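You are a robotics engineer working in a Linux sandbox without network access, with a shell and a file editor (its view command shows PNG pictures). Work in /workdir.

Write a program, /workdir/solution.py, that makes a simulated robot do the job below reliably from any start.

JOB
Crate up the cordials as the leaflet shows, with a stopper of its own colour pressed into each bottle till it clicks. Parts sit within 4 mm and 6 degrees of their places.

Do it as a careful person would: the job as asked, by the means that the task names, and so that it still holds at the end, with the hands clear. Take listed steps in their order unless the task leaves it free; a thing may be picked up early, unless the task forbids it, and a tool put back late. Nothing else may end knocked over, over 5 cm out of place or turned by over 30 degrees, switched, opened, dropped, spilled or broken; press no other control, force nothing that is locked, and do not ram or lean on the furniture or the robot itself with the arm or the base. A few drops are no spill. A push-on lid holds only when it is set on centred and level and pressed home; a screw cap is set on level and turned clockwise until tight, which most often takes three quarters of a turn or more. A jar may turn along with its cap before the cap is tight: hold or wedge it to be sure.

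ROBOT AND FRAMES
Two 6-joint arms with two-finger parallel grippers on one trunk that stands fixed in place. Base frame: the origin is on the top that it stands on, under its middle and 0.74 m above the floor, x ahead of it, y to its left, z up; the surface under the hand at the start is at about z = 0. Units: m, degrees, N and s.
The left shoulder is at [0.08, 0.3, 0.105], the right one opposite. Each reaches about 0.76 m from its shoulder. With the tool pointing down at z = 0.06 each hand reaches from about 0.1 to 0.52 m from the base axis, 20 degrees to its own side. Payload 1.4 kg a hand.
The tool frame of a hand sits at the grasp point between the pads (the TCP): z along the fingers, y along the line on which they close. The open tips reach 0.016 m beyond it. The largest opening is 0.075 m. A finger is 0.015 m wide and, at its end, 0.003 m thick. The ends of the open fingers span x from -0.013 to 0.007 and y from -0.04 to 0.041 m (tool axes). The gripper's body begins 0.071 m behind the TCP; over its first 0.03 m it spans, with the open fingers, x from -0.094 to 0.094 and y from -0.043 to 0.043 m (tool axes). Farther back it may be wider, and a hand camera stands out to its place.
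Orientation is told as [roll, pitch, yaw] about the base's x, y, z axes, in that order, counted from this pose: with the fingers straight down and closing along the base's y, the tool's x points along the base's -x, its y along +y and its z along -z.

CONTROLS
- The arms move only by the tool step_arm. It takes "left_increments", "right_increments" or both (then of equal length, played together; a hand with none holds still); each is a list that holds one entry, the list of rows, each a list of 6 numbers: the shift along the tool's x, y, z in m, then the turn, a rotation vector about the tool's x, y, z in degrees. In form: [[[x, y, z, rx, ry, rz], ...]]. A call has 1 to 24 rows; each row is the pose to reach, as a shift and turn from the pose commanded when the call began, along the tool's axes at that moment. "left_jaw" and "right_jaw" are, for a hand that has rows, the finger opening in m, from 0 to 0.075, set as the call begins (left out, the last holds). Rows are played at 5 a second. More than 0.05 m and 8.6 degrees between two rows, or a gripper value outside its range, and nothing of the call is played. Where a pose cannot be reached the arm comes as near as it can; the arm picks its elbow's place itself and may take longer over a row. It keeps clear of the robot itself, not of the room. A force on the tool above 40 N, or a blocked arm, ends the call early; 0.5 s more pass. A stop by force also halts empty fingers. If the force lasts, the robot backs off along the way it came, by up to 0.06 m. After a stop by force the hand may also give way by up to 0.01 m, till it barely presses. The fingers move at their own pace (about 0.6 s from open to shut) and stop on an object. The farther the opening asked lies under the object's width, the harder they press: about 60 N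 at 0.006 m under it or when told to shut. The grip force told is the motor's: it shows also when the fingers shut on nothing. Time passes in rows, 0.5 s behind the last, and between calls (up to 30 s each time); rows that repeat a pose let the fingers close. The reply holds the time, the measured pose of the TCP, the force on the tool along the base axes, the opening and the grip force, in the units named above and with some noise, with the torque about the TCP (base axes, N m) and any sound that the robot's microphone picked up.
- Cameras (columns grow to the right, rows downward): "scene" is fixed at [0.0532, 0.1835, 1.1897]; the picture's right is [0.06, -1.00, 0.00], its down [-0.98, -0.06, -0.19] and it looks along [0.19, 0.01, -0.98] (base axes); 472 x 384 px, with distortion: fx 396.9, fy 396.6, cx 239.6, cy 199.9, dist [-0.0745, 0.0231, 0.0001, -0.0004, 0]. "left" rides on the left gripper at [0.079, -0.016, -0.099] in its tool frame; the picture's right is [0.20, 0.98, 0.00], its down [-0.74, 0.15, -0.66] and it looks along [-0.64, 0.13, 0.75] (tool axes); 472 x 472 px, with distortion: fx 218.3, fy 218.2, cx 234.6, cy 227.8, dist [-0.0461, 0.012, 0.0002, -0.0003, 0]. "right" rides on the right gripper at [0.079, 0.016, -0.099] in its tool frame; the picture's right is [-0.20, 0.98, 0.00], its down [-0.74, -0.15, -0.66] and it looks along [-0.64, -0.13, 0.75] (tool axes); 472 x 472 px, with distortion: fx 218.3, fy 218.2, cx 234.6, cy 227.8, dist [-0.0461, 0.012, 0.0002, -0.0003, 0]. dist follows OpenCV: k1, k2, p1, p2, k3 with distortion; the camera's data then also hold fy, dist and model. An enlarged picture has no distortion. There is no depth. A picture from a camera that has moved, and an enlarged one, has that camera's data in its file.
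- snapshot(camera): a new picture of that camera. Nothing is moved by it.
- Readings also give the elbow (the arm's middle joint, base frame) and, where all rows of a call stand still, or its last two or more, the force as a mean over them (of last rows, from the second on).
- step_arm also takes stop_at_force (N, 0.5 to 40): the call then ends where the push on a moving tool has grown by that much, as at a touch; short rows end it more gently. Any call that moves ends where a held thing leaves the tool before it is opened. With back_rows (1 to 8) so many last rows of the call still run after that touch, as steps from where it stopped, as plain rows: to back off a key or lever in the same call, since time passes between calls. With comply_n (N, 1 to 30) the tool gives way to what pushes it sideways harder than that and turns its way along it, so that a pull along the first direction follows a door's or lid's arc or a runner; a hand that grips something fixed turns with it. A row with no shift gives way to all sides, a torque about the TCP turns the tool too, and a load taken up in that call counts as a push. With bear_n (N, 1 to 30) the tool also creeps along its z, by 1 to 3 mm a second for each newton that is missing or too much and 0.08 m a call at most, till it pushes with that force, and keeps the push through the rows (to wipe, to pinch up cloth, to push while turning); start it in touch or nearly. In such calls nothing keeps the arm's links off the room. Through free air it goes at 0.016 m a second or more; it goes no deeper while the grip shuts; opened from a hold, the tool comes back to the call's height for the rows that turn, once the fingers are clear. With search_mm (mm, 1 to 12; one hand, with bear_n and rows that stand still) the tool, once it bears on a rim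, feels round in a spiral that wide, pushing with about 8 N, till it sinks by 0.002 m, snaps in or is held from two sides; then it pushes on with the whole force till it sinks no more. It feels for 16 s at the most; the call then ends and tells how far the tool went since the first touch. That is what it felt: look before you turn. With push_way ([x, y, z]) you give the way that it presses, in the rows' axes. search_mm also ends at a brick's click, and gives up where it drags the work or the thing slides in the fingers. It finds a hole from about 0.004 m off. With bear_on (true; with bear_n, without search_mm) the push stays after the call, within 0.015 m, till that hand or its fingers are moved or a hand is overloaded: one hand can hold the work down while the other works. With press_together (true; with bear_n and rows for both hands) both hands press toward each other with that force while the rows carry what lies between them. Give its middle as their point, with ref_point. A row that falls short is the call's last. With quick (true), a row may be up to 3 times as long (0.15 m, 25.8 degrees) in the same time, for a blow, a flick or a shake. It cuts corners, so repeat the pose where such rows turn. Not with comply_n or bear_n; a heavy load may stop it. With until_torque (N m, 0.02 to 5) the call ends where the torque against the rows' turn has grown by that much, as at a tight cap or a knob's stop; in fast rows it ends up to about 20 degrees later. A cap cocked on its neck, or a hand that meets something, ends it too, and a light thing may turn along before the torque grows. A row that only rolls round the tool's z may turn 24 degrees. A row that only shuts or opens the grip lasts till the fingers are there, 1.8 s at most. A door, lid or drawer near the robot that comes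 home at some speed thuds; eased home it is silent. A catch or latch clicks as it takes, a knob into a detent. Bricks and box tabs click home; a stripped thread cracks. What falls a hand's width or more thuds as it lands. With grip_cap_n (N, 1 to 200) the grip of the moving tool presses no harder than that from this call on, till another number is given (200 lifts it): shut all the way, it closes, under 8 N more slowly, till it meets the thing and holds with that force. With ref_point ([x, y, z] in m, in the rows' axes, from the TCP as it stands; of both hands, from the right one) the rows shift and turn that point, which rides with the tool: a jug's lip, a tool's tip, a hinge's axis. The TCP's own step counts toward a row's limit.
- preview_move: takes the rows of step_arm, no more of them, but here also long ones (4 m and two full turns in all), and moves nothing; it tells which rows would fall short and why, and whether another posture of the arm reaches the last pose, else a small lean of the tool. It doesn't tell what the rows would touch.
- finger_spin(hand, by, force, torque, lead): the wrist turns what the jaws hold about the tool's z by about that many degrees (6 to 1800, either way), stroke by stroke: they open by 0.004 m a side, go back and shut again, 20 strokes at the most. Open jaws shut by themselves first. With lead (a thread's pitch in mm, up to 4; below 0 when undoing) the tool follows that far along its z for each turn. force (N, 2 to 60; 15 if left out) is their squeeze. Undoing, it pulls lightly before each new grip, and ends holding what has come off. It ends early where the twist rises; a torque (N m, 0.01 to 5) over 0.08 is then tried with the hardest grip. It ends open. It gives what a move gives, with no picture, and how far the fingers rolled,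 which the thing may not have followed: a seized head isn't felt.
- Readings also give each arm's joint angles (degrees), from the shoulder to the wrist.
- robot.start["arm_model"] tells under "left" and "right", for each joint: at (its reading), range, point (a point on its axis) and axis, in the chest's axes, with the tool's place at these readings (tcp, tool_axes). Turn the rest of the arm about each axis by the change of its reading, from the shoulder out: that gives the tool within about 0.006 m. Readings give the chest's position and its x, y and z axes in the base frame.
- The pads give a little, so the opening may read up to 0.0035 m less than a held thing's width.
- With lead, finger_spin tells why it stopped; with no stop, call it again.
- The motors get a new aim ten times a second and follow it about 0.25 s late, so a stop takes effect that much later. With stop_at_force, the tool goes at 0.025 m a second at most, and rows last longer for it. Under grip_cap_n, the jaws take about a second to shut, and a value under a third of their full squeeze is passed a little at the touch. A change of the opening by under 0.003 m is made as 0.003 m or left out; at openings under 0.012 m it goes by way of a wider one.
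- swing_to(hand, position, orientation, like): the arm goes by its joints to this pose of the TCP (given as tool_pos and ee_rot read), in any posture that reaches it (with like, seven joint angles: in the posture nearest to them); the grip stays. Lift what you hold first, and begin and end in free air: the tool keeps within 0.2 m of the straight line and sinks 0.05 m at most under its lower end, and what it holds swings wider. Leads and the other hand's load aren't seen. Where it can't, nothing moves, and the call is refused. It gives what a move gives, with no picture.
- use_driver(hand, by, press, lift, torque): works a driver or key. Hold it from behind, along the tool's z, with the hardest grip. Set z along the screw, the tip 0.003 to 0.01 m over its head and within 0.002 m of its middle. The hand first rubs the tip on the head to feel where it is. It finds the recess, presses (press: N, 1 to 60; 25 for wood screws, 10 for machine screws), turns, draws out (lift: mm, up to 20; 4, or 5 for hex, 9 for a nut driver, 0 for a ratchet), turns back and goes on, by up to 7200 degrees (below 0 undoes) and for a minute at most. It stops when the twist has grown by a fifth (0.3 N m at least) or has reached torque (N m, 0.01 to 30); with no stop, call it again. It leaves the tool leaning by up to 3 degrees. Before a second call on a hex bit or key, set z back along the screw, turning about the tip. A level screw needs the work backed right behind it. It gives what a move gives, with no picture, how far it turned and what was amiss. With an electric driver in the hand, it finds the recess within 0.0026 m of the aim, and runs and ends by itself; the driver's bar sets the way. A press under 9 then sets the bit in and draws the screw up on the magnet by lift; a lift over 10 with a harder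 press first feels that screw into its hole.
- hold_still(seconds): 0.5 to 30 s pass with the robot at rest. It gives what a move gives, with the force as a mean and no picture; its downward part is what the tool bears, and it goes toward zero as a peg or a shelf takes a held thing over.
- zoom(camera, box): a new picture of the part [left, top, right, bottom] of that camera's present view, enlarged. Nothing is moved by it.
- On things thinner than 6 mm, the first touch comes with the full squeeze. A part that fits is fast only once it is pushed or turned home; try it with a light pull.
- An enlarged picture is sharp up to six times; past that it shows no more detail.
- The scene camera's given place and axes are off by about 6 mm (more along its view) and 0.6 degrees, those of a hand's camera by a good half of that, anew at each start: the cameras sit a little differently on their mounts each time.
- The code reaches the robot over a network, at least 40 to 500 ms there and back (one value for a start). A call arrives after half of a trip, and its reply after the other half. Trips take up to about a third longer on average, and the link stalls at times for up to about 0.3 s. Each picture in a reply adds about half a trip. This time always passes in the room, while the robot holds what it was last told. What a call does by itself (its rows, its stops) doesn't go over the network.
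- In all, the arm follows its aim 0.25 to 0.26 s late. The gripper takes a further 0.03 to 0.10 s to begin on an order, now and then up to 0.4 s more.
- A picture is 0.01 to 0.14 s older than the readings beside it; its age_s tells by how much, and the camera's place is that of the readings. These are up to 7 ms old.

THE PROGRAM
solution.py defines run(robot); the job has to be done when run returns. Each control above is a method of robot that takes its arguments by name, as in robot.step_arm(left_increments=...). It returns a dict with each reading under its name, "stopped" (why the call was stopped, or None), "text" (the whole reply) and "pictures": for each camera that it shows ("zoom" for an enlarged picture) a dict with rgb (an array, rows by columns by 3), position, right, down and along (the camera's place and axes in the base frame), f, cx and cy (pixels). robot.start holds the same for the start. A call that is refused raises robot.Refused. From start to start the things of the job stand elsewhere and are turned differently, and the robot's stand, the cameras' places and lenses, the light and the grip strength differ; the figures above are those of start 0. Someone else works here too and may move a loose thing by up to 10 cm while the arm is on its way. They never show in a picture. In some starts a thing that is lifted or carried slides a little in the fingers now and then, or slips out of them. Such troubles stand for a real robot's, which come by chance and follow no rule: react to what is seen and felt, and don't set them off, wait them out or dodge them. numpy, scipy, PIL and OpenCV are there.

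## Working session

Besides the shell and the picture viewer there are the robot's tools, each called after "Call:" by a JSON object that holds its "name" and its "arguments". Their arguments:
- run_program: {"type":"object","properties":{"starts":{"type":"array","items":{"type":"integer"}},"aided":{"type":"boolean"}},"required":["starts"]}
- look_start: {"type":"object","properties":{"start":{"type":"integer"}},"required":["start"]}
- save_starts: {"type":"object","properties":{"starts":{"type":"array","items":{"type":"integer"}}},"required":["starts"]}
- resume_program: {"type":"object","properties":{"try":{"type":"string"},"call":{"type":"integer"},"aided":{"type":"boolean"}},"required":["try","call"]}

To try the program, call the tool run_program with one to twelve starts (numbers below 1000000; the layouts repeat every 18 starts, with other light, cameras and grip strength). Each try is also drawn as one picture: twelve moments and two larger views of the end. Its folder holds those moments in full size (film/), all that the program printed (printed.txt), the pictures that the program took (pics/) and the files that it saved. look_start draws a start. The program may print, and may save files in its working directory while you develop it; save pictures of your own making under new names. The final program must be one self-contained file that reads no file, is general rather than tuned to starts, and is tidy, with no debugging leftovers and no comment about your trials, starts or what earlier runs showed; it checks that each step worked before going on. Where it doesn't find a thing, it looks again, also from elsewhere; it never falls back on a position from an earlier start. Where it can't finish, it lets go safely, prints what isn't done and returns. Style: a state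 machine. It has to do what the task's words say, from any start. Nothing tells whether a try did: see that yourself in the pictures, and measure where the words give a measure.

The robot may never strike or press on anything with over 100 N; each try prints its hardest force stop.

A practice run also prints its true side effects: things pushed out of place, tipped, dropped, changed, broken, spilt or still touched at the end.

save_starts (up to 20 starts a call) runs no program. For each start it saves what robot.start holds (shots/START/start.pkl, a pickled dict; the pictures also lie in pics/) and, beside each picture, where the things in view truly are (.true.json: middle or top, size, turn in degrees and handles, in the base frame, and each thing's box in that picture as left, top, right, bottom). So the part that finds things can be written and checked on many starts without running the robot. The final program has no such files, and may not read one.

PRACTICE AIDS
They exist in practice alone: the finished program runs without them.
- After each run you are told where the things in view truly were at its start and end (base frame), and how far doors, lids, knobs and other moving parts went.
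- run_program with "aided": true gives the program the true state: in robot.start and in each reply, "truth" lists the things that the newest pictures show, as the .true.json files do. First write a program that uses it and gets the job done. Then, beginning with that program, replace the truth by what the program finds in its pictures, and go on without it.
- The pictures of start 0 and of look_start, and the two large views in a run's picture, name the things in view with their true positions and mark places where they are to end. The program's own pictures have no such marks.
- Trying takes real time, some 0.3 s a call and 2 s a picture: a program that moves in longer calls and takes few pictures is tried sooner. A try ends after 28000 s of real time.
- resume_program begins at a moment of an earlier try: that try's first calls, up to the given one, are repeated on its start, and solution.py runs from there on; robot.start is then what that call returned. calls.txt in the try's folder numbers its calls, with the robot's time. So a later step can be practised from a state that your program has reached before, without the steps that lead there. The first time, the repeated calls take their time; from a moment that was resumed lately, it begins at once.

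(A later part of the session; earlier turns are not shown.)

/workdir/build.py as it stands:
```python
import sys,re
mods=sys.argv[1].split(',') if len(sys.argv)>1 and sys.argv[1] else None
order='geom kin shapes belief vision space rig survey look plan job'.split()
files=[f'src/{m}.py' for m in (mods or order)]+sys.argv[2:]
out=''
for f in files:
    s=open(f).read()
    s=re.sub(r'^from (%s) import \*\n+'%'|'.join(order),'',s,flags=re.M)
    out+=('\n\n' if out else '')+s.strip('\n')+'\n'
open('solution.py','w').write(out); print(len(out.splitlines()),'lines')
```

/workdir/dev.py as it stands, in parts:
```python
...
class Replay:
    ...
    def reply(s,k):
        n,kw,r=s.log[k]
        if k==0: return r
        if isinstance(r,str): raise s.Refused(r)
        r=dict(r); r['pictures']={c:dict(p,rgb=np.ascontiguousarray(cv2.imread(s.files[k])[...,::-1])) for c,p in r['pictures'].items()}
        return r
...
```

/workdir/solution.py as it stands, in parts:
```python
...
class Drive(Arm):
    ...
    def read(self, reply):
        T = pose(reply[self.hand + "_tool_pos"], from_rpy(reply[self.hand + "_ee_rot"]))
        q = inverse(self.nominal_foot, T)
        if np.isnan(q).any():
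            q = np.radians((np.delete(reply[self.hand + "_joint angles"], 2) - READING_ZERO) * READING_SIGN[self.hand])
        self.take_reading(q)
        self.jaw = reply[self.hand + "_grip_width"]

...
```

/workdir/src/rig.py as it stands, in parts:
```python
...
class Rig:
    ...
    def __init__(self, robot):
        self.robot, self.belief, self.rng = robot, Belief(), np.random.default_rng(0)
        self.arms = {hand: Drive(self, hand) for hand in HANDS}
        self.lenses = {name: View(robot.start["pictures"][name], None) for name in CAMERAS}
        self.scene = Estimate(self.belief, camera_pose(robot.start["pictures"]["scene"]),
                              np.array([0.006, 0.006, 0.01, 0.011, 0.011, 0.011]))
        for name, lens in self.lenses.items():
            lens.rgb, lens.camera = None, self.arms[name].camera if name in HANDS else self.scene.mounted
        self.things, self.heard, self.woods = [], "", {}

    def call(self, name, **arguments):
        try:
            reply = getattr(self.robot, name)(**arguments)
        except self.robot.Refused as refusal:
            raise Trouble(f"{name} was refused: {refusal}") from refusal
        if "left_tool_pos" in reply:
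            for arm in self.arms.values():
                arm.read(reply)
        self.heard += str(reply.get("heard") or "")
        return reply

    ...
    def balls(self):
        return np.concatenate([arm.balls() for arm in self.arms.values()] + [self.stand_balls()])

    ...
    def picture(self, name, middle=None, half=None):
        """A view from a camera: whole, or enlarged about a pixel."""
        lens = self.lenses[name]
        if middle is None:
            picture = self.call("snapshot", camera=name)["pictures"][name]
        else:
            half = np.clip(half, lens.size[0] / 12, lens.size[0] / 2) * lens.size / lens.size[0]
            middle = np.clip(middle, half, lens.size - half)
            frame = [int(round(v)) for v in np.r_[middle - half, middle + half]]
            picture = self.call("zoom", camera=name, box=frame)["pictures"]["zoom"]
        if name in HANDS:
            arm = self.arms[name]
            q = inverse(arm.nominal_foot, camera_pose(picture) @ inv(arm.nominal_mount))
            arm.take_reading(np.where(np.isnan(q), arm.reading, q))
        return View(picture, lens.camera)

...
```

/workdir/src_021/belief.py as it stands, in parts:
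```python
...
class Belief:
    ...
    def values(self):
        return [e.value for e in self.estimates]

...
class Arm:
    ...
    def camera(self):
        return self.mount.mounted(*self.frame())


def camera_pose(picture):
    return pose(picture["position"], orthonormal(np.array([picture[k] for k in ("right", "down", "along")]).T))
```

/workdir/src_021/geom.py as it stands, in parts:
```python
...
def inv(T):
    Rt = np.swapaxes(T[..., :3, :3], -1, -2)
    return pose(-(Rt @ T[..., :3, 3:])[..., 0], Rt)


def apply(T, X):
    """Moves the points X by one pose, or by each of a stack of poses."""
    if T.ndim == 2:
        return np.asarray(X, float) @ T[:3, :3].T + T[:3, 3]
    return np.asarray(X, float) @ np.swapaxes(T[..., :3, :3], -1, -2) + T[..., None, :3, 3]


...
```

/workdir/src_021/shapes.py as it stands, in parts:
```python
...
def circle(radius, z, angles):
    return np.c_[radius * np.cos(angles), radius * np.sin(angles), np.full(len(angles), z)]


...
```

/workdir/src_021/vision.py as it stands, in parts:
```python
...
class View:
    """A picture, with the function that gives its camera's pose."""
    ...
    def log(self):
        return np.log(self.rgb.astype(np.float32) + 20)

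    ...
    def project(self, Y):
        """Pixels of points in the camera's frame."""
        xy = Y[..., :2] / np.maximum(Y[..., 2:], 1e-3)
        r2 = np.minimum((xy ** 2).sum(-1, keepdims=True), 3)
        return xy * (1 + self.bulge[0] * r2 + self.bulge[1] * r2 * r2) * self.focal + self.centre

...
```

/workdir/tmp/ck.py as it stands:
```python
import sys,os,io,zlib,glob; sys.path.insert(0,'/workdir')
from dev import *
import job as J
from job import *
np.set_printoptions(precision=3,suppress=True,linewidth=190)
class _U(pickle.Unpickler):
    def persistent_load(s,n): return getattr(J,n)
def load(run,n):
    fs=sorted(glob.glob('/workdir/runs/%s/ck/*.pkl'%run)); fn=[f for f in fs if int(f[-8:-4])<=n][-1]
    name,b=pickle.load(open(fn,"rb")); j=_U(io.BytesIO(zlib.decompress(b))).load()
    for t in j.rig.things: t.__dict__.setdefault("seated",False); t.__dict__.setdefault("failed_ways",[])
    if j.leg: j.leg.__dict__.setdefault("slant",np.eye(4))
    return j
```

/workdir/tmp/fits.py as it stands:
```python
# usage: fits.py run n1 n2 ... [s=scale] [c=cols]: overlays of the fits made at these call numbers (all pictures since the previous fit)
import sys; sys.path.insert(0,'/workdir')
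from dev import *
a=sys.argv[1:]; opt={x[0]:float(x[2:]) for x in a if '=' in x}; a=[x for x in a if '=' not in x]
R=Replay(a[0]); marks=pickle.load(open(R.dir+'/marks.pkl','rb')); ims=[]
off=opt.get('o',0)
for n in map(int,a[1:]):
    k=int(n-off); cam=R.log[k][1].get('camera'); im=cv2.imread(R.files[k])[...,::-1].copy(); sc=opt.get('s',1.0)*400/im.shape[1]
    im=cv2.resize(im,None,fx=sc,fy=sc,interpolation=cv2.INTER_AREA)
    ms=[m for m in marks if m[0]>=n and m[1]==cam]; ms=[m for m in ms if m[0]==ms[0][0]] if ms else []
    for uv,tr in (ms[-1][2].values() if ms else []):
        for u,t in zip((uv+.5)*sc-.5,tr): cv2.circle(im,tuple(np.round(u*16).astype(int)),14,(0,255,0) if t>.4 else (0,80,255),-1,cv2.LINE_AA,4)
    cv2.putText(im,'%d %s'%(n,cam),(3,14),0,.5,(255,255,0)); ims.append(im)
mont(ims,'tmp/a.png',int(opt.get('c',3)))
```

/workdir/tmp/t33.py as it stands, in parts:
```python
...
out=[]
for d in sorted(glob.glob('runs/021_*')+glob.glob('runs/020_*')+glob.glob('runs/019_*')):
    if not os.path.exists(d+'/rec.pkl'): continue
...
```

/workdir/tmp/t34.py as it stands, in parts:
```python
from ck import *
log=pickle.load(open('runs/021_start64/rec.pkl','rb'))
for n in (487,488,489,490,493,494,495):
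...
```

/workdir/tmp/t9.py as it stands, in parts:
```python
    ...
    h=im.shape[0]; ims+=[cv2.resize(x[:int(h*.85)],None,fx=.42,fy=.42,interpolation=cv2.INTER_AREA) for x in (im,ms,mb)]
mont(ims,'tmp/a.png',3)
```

```bash
cd /workdir; cat > tmp/t37.py <<'EOF'
from ck import *
tiles={}
for d in sorted(glob.glob('runs/021_*')+glob.glob('runs/019_*')+glob.glob('runs/017_*')+glob.glob('runs/016_*'),reverse=True):
    s=int(d.split('start')[1]); 
    if s%18 in tiles or not os.path.exists(d+'/rec.pkl'): continue
    try: R=Replay(d[5:])
    except Exception as e: continue
    leaf=None
    for k,(name,kw,r) in enumerate(R.log):
        if isinstance(r,str): continue
        tr=r.get('truth'); tr=tr['things'] if isinstance(tr,dict) else tr or []
        for x in tr:
            if x['name']=='leaflet': leaf=x
        if leaf: break
    try: j=load(d[5:],100); T=j.survey.leaflet.pose
    except Exception as e: print(d,'no ck'); continue
    L=Leaflet; P=apply(T,np.array([(L.ridge,L.half,L.height),(L.ridge,-L.half,L.height),(L.front,-L.half,0),(L.front,L.half,0)]))
    best=(0,None)
    for k,(name,kw,r) in enumerate(R.log):
        if isinstance(r,str) or name!='snapshot': continue
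        for c,p in r['pictures'].items():
            C=camera_pose(p); Y=apply(inv(C),P)
            if (Y[:,2]<0.05).any(): continue
            uv=Y[:,:2]/Y[:,2:]*p['f']+[p['cx'],p['cy']]
            if (uv<-10).any() or (uv>480).any() or (c=='scene' and (uv[:,1]>390).any()): continue
            a=cv2.contourArea(uv.astype(np.float32))
            if a>best[0]: best=(a,k,c,uv)
    if best[1] is None: print(d,'none'); continue
    rgb=R.reply(best[1])['pictures'][best[2]]['rgb']
    H=cv2.getPerspectiveTransform(best[3].astype(np.float32),np.float32([(15,10),(285,10),(285,200),(15,200)]))
    t=cv2.warpPerspective(rgb,H,(300,210),flags=cv2.INTER_CUBIC); cv2.putText(t,str(s%18),(3,14),0,0.5,(255,0,0),2)
    tiles[s%18]=t
ts=[tiles[k] for k in sorted(tiles)]; ts+=[np.zeros_like(ts[0])]*(-len(ts)%5)
cv2.imwrite('tmp/a.png',np.vstack([np.hstack(ts[k:k+5]) for k in range(0,len(ts),5)])[...,::-1]); print(sorted(tiles))
EOF
./py tmp/t37.py
```

```text
runs/021_start62 none
runs/017_start29 none
[0, 1, 2, 3, 4, 5, 6, 7, 8, 9, 10, 12, 13, 14, 15, 16, 17]
```

View /workdir/tmp/a.png

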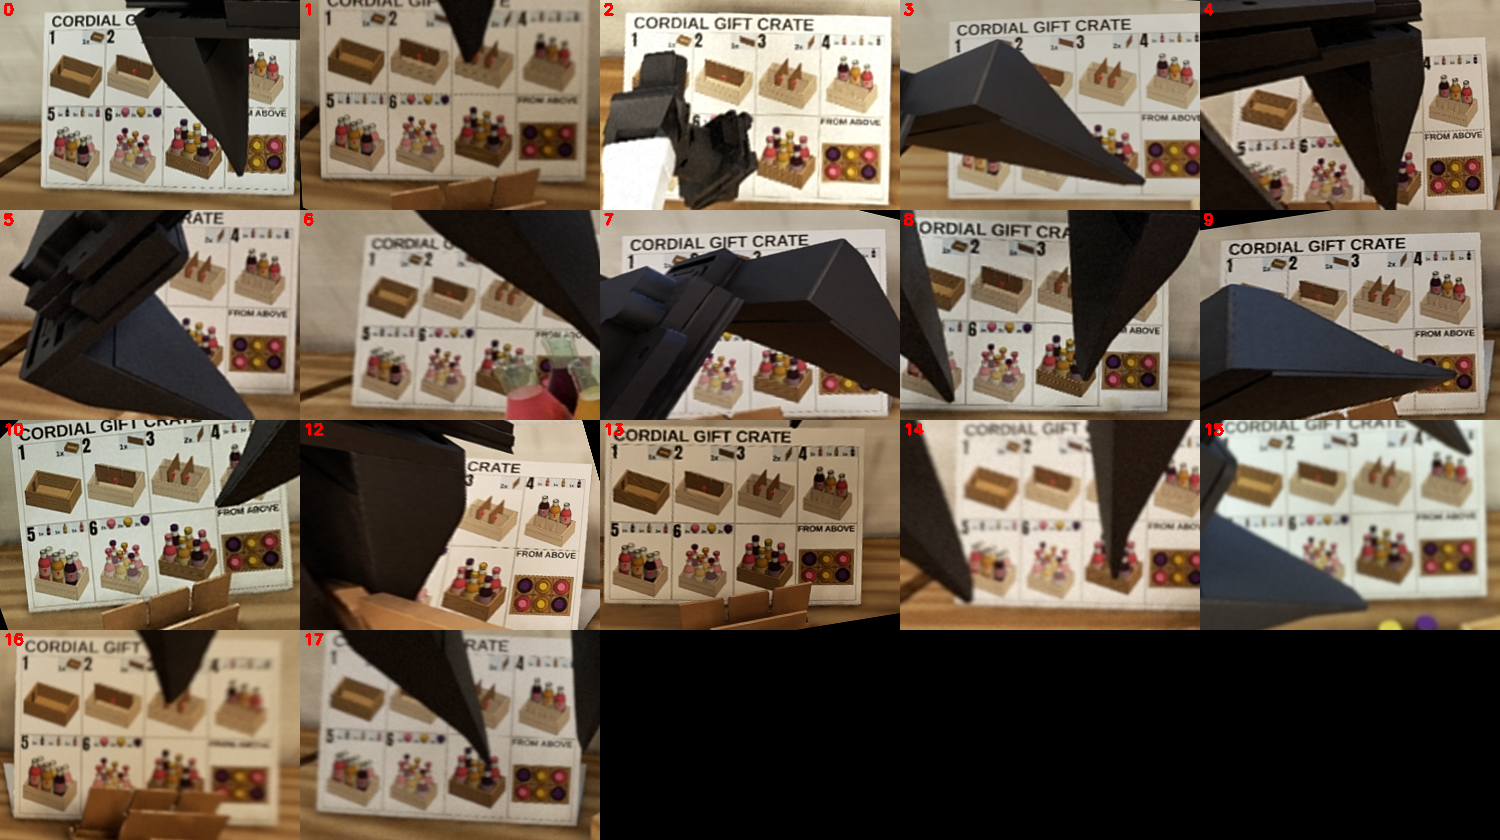

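```bash
cd /workdir; ./py build.py; cat > tmp/unused.py <<'EOF'
import ast,re,collections
s=open('solution.py').read(); t=ast.parse(s)
loads=collections.Counter(); stores=collections.defaultdict(list)
for n in ast.walk(t):
    if isinstance(n,ast.Name): (loads.update([n.id]) if isinstance(n.ctx,ast.Load) else stores[n.id].append(n.lineno))
    elif isinstance(n,ast.Attribute): (loads.update([n.attr]) if isinstance(n.ctx,ast.Load) else stores[n.attr].append(n.lineno))
    elif isinstance(n,(ast.FunctionDef,ast.ClassDef)): stores[n.name].append(n.lineno)
print('never read:',{k:v for k,v in stores.items() if not loads[k] and k!='_'})
for f in ast.walk(t):
    if isinstance(f,ast.FunctionDef):
        l={n.id for n in ast.walk(f) if isinstance(n,ast.Name) and isinstance(n.ctx,ast.Load)}
        st={n.id for n in ast.walk(f) if isinstance(n,ast.Name) and isinstance(n.ctx,ast.Store)}|{a.arg for a in f.args.args}
        u=st-l-{'_','self'}
        if u: print(f.name,f.lineno,u)
EOF
./py tmp/unused.py; awk 'length>120 {print FILENAME":"FNR":"$0}' src/*.py
```

```text
2575 lines
never read: {'FINGER_SIDES': [147], 'block': [1491]}
marks 325 {'step'}
edges 329 {'eye'}
edges 432 {'eye'}
src/belief.py:156:        return joint_torques(frames, middle, -9.81 * self.load.shape.mass * UP) + joint_torques(frames, pads, self.push * UP)
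src/job.py:95:        places = [place] + [other for other in self.places() if other.name == place.name and other is not place and not other.thing]
src/job.py:99:        return min(choices, key=lambda choice: (choice[0] is None, sum(leg.price if leg else 30 for leg in choice)), default=[None])
src/job.py:137:        for T in [pose(shift) @ self.crate_home @ turn(2, yaw * DEG) for yaw in (0, 12, -12, 23, -23) for shift in shifts]:
src/job.py:182:        return apply(target.pose, corners((-reach, reach), (-reach, reach), target.rise + np.array([-reach, reach]) / 2))
src/job.py:219:        if sum(self.lookout.look([thing], (arm.hand,))[thing]) < 0 or norm(arm.miss(self.taking_pose(), UP * 0)) > 0.015:
src/job.py:326:                arm.glide(aside @ self.setting_pose(wanted), 0.006, learn=0.5 * (wanted > leg.target.entries[0]), push=0)
src/job.py:332:                arm.glide(aside @ self.setting_pose(wanted), 0.006, learn=0, push=min(1 + 1.5 * tries, self.MOST_PUSH[leg.thing.kind]))
src/job.py:438:        print("Not done: " + ", ".join(undone) + "." if undone else "The crate is packed and all bottles are stoppered.")
src/kin.py:86:CAMERA_BALLS = np.array(ball_chain((-0.005, 0, -0.124), (0.065, -0.014, -0.114), 0.009, 1.6) + [(0.087, -0.018, -0.108, 0.02)])
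src/kin.py:90:    (-0.047, 0.014, -0.096, 0.013), (-0.058, 0.016, -0.096, 0.014)) for ball in ball_chain((x0 + r, r, z), (x1 - r, r, z), r, 1.4)])
src/kin.py:91:POLE_BALLS = np.array([(0, 0, 0.02, 0.055), (-0.11, 0, 0.66, 0.07)] + ball_chain((0, 0, 0.07), (-0.17, 0, 0.58), 0.03, 1.5))
src/lab.py:16:        return s.call('swing_to',hand=h,position=list(map(float,p)),orientation=list(map(float,R2rpy(R))),like=list(map(float,np.insert(np.degrees(q),2,0))))
src/look.py:111:        Q = self.rig.rng.uniform(np.radians([-115, -60, -55, -100, -50, -80]), np.radians([115, 70, 45, -8, 50, 80]), (count, 6))
src/look.py:124:        lens, own = self.rig.lenses[arm.hand], moved_balls(inv(arm.mount.value), finger_balls(0.075)[::2] * [1, 1, 1, 1.5])
src/look.py:141:            routes = (self.pilot.route(arm, q, floor=self.floor) for q in Q[np.argsort(hides + 0.01 * travel(Q - arm.joints))[:4]])
src/look.py:192:            if not sought and min(self.fixes.values()) >= 5 and (attempt or not survey.unproven.intersection(survey.loose())):
src/look.py:270:            shown = [len(Outline(lens, part, rig.known(), rig.balls()).edge) for thing in things for part in self.survey.family(thing)]
src/plan.py:105:        """Whether the hand, but for its fingers, keeps off the thing that it holds, and all of it off what rides on that."""
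src/plan.py:147:            inside = any(other.kind in ("crate", "rack") and norm((other.pose - T)[:2, 3]) < 0.1 for other in self.others)
src/rig.py:173:        return np.concatenate([POLE_BALLS + shift] + [moved_balls(arm.foot.value, FOOT_BALLS) for arm in self.arms.values()])
src/rig.py:210:        return self.picture(name) if half > lens.size[0] * 0.42 else self.picture(name, (uv.max(0) + uv.min(0)) / 2, half)
src/shapes.py:101:        self.balls = np.array([(x, y, z, 0.005) for x in steps(0.005 - L, L - 0.005, 0.02) for y in steps(0.005 - W, W - 0.005, 0.02)
src/shapes.py:282:        self.balls = np.r_[[(0, 0, 0.009, 0.009)], np.c_[circle(0.008, 0.022, np.arange(6) * np.pi / 3), np.full(6, 0.007)]]
src/space.py:67:            near = np.flatnonzero((x - mx) ** 2 + (y - my) ** 2 + (z - mz) ** 2 < (radius + shape.radius + self.NEAR) ** 2)
src/survey.py:61:        wood = rig.woods[view.camera] = np.r_[rig.woods.get(view.camera, np.zeros((0, 3))), log[uv[:, 1], uv[:, 0]]][:6000]
src/survey.py:260:        poses = [turn(2, yaw) @ rest for rest in shape.rests for yaw in np.arange(12 if abs(rest[2, 2]) < 0.9 else 1) * np.pi / 6]
src/survey.py:318:                best[flavour] = max(self.guesses(wanted[flavour], paints), key=lambda guess: guess[0], default=(0, None))
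```

```bash
cd /workdir; for f in runs/01[6-9]_*/log.txt runs/02*/log.txt; do grep "not where it was\|LOST" $f | cut -c1-5,12-90 | sed 's/  */ /g' | sed "s|^|${f:5:11} |" | awk '$2>75'; done | head -60
```

```text
016_start30  96 LOST apple stopper [ 130.9 -478.2 14.8]
016_start32  89 LOST plum bottle [ 206.6 -191.6 26. ]
017_start29  80 LOST plum stopper [ 332. -217.4 13. ]
019_start36  431 LOST apple bottle [283.9 -14.4 111.7]
019_start37 1023 LOST apple stopper [ 150.5 -167. 13.6]
019_start41  876 LOST apple stopper [136.5 344.8 13.1]
019_start43  593 LOST plum stopper [160.2 301.1 14.4]
019_start43  869 LOST plum stopper [109.5 277. 13.3]
019_start43  908 LOST plum stopper [108.7 276.4 13.7]
019_start43  948 LOST plum stopper [108.3 276.2 13.1]
019_start43  983 LOST plum stopper [ 435.4 -478.4 14.9]
019_start43  990 LOST plum stopper [109.5 269.2 14.5]
019_start43 1019 LOST plum stopper [107. 275.4 15.3]
019_start43 1050 LOST plum stopper [107.6 276.1 15. ]
019_start43 1071 LOST plum stopper [112.7 279.1 14.5]
019_start43 1109 LOST plum stopper [122.8 282.9 15.1]
019_start43 1150 LOST plum stopper [123. 282.7 15.7]
019_start43 1189 LOST plum stopper [123. 283.1 15. ]
019_start44  580 LOST apple stopper [ 115.3 -101.7 14.5]
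019_start44  789 LOST apple stopper [ 125.5 -187.8 14.5]
019_start44  827 LOST apple stopper [ 125.6 -188.1 14.8]
019_start44  864 LOST apple stopper [ 125.7 -188.1 14.5]
019_start44  901 LOST apple stopper [ 127.4 -188.1 14.6]
019_start44  940 LOST apple stopper [ 126.9 -188.2 14.4]
019_start44  981 LOST apple stopper [ 126.8 -188. 14.8]
019_start44 1020 LOST apple stopper [ 125.9 -188.1 14.5]
019_start44 1058 LOST apple stopper [ 126.3 -186.2 14.9]
019_start44 1096 LOST apple stopper [ 126.1 -188.2 14.6]
019_start49  85 LOST rhubarb stopper [589.6 121.5 15. ]
019_start49  90 LOST rhubarb stopper [634.4 185.1 13. ]
019_start50  542 LOST rhubarb stopper [ 578.8 -167.4 14.8]
019_start53  248 LOST rhubarb bottle [324.5 -90.7 122.8]
019_start53  694 LOST rhubarb stopper [ 366.7 -360.3 14.7]
021_start55  443 LOST rhubarb bottle [ 371.4 -250.7 99.6]
021_start59  485 LOST plum bottle [ 487.8 -305.9 129. ]
021_start61  459 LOST apple bottle [119.5 -81.6 122.4]
021_start61  605 LOST rhubarb stopper [181.1 74.5 14.7]
021_start61  605 TROUBLE the rhubarb stopper is not where it was
021_start64  658 LOST plum stopper [ 243.5 -384.3 14.6]
021_start64  658 TROUBLE the plum stopper is not where it was
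021_start66  196 LOST rhubarb stopper [ 198.1 -164.2 15. ]
021_start66  700 LOST plum stopper [ 292.6 -180. 13.1]
021_start66  745 LOST plum stopper [ 305.1 -178.4 15.8]
021_start66  794 LOST plum stopper [ 305.3 -178.5 15.2]
021_start66  840 LOST plum stopper [ 291.2 -180.2 12.7]
021_start71  687 LOST apple stopper [160.3 -48.1 15. ]
021_start71  687 LOST apple stopper [198. 21.4 15. ]
```

```bash
cd /workdir; ./lg 021_start66 690 900 | grep -v "fit scene 0\|fit right 0\|fit left 0\|THING\|glide\| go " | cut -c1-150 | head -70
```

```text
 691 PRESS
 692 TEXT heard: snap
 692 RELEASE
 695 VERIFY
 697 fit right stopper n49 s0.67 err[ 7.4 -2.7 -0.5] tilt 1.4/0
 697 fit left stopper n50 s0.42 err[ 6.5 -2.7 -0.1] tilt 1.1/0
 697 CHOOSE
 697 APPROACH apple stopper [ 510.5 -319.5 14.6] right lean 28 [ 0. 0. 26.4] price 3.4 to [ 361.1 -246.4 158.2]
 699 NEG plum stopper scene seen 0.86 match -0.88 n15 s0.21 err[ 7.7 -2. 0.1] tilt 62.9/64
 700 fit scene 
 700 NEG plum stopper scene seen 0.86 match -0.73 n26 s0.13 err[ 7.6 -2. 0.1] tilt 62.9/64
 700 LOST plum stopper [ 292.6 -180. 13.1]
 701 SEARCH
 714 fit scene stopper n16 s0.34 err[ 7.5 -2.5 -0.4] tilt 0.0/0
 714 FOUND plum stopper scene [ 305.2 -178.3 15. ] err[20.2 -0.3 2. ] tilt 100.3/64
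 715 fit scene 
 726 fit scene stopper n16 s0.29 err[ 7.6 -2.5 -0.4] tilt 0.0/0
 741 CHOOSE
 741 APPROACH apple stopper [ 510.6 -319.5 14.6] right lean 28 [ 0. 0. 26.4] price 3.5 to [ 361.2 -246.7 158.2]
 744 NEG plum stopper scene seen 0.82 match -0.85 n15 s0.13 err[20.1 -0.4 2.8] tilt 103.7/64
 745 fit scene 
 745 NEG plum stopper scene seen 0.82 match -0.73 n30 s0.04 err[20.1 -0.4 2.8] tilt 103.7/64
 745 LOST plum stopper [ 305.1 -178.4 15.8]
 746 SEARCH
 759 fit scene stopper n16 s0.34 err[ 7.6 -2.5 -0.4] tilt 0.0/0
 759 FOUND plum stopper scene [ 305.2 -178.5 15. ] err[20.2 -0.5 2. ] tilt 99.8/64
 760 fit scene 
 771 fit scene stopper n16 s0.34 err[ 7.7 -2.5 -0.4] tilt 0.0/0
 788 CHOOSE
 788 APPROACH apple stopper [ 510.7 -319.5 14.6] right lean 28 [ 0. 0. 26.4] price 3.5 to [ 361.3 -246.6 158.2]
 793 NEG plum stopper scene seen 0.82 match -0.95 n15 s0.13 err[20.3 -0.5 2.2] tilt 103.8/64
 794 fit scene 
 794 NEG plum stopper scene seen 0.82 match -0.62 n30 s0.04 err[20.3 -0.5 2.2] tilt 103.8/64
 794 LOST plum stopper [ 305.3 -178.5 15.2]
 795 SEARCH
 807 fit scene stopper n16 s0.30 err[ 7.7 -2.5 -0.4] tilt 0.0/0
 807 FOUND plum stopper scene [ 290.9 -180. 13. ] err[ 5.9 -2. -0. ] tilt 67.5/64
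 808 fit scene 
 819 fit scene stopper n16 s0.30 err[ 7.7 -2.5 -0.4] tilt 0.0/0
 834 CHOOSE
 834 APPROACH apple stopper [ 510.7 -319.5 14.6] right lean 28 [ 0. 0. 26.4] price 3.6 to [ 361.3 -246.6 158.2]
 839 NEG plum stopper scene seen 0.60 match -0.79 n13 s0.08 err[ 6.2 -2.2 -0.3] tilt 68.4/64
 840 fit scene 
 840 NEG plum stopper scene seen 0.60 match -0.66 n26 s0.04 err[ 6.2 -2.2 -0.3] tilt 68.4/64
 840 LOST plum stopper [ 291.2 -180.2 12.7]
 841 SEARCH
 854 fit scene stopper n16 s0.34 err[ 7.7 -2.5 -0.4] tilt 0.0/0
 854 FOUND plum stopper scene [ 305.3 -178.4 15. ] err[20.3 -0.4 2. ] tilt 99.8/64
 855 fit scene 
 866 fit scene stopper n16 s0.35 err[ 7.7 -2.5 -0.4] tilt 0.0/0
 881 CHOOSE
 881 APPROACH apple stopper [ 510.8 -319.5 14.6] right lean 28 [ 0. 0. 26.4] price 3.6 to [ 361.4 -246.6 158.2]
 883 NEG plum stopper scene seen 0.58 match -0.98 n14 s0.06 err[20.4 -0.7 2.5] tilt 103.8/64
 885 fit left 
 885 fit scene 
 885 BETTER plum stopper [-0.6 0.5 0.2 0.4 3.4 1.1] err[21.7 -2.6 2.7] tilt 105.6/64
 885 fit left 
 885 fit scene 
 885 NEG plum stopper scene seen 0.53 match -0.85 n19 s0.02 err[21.6 -3.3 2.4] tilt 109.3/64
 887 REACH
 888 fit right stopper n71 s0.75 err[ 8.6 -2.5 -0.4] tilt 0.0/0
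 890 fit right stopper n74 s0.62 err[ 8.1 -3.3 -0.4] tilt 0.0/0
 894 GRASP
 895 LIFT
 897 fit right stopper n65 s0.57 err[ 9.8 -3.1 -0.4] tilt 1.8/0 miss [ 152.7 -75.2 -135.1]
 898 CARRY
 900 ALIGN
```

```bash
cd /workdir; ./py tmp/fits.py 021_start66 700 745 715 840 s=0.8 c=4
```

```text
(no output)
```

View /workdir/tmp/a.png

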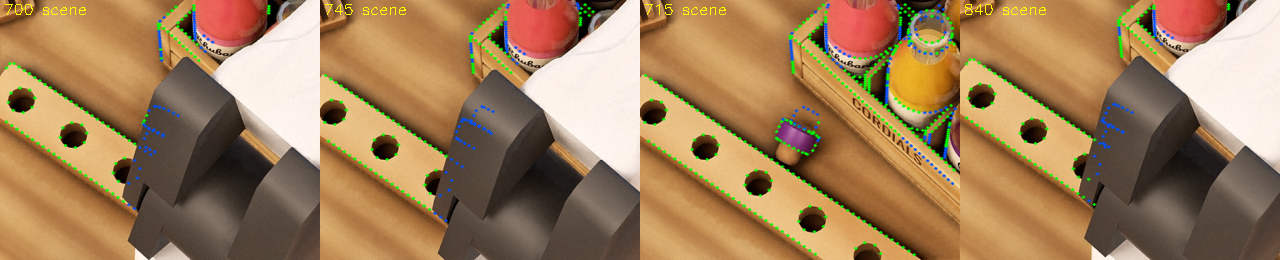

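```bash
cd /workdir; cat > tmp/t38.py <<'EOF'
from ck import *
ts=[]
for run,n,k in (('021_start66',700,699),('021_start66',840,839),('021_start64',660,655)):
    j=load(run,n+1); R=Replay(run); rig=j.rig
    while R.log[k][0]!='snapshot' or R.log[k][1]['camera']!='scene': k-=1
    r=R.reply(k); kk=k
    while 'left_tool_pos' not in R.log[kk][2]: kk-=1
    for a in rig.arms.values(): a.read(R.log[kk][2])
    v=View(r['pictures']['scene'],rig.lenses['scene'].camera)
    S=2; im=cv2.resize(v.rgb,None,fx=S,fy=S,interpolation=cv2.INTER_CUBIC)
    mask=np.zeros(im.shape[:2],np.uint8); B=rig.balls(); Y=apply(inv(v.camera()[0]),B[:,:3])
    for uv,y,rad in zip(v.project(Y),Y,B[:,3]): cv2.circle(mask,tuple(int(x) for x in (uv+0.5)*S),int(S*v.focal[0]*rad/y[2]),1,-1)
    cs,_=cv2.findContours(mask,cv2.RETR_LIST,cv2.CHAIN_APPROX_NONE); cv2.drawContours(im,cs,-1,(0,255,0),1)
    ts.append(im[130:,:])
cv2.imwrite('tmp/a.png',np.hstack(ts[::2])[...,::-1])
EOF
./py tmp/t38.py
```

```text
(no output)
```

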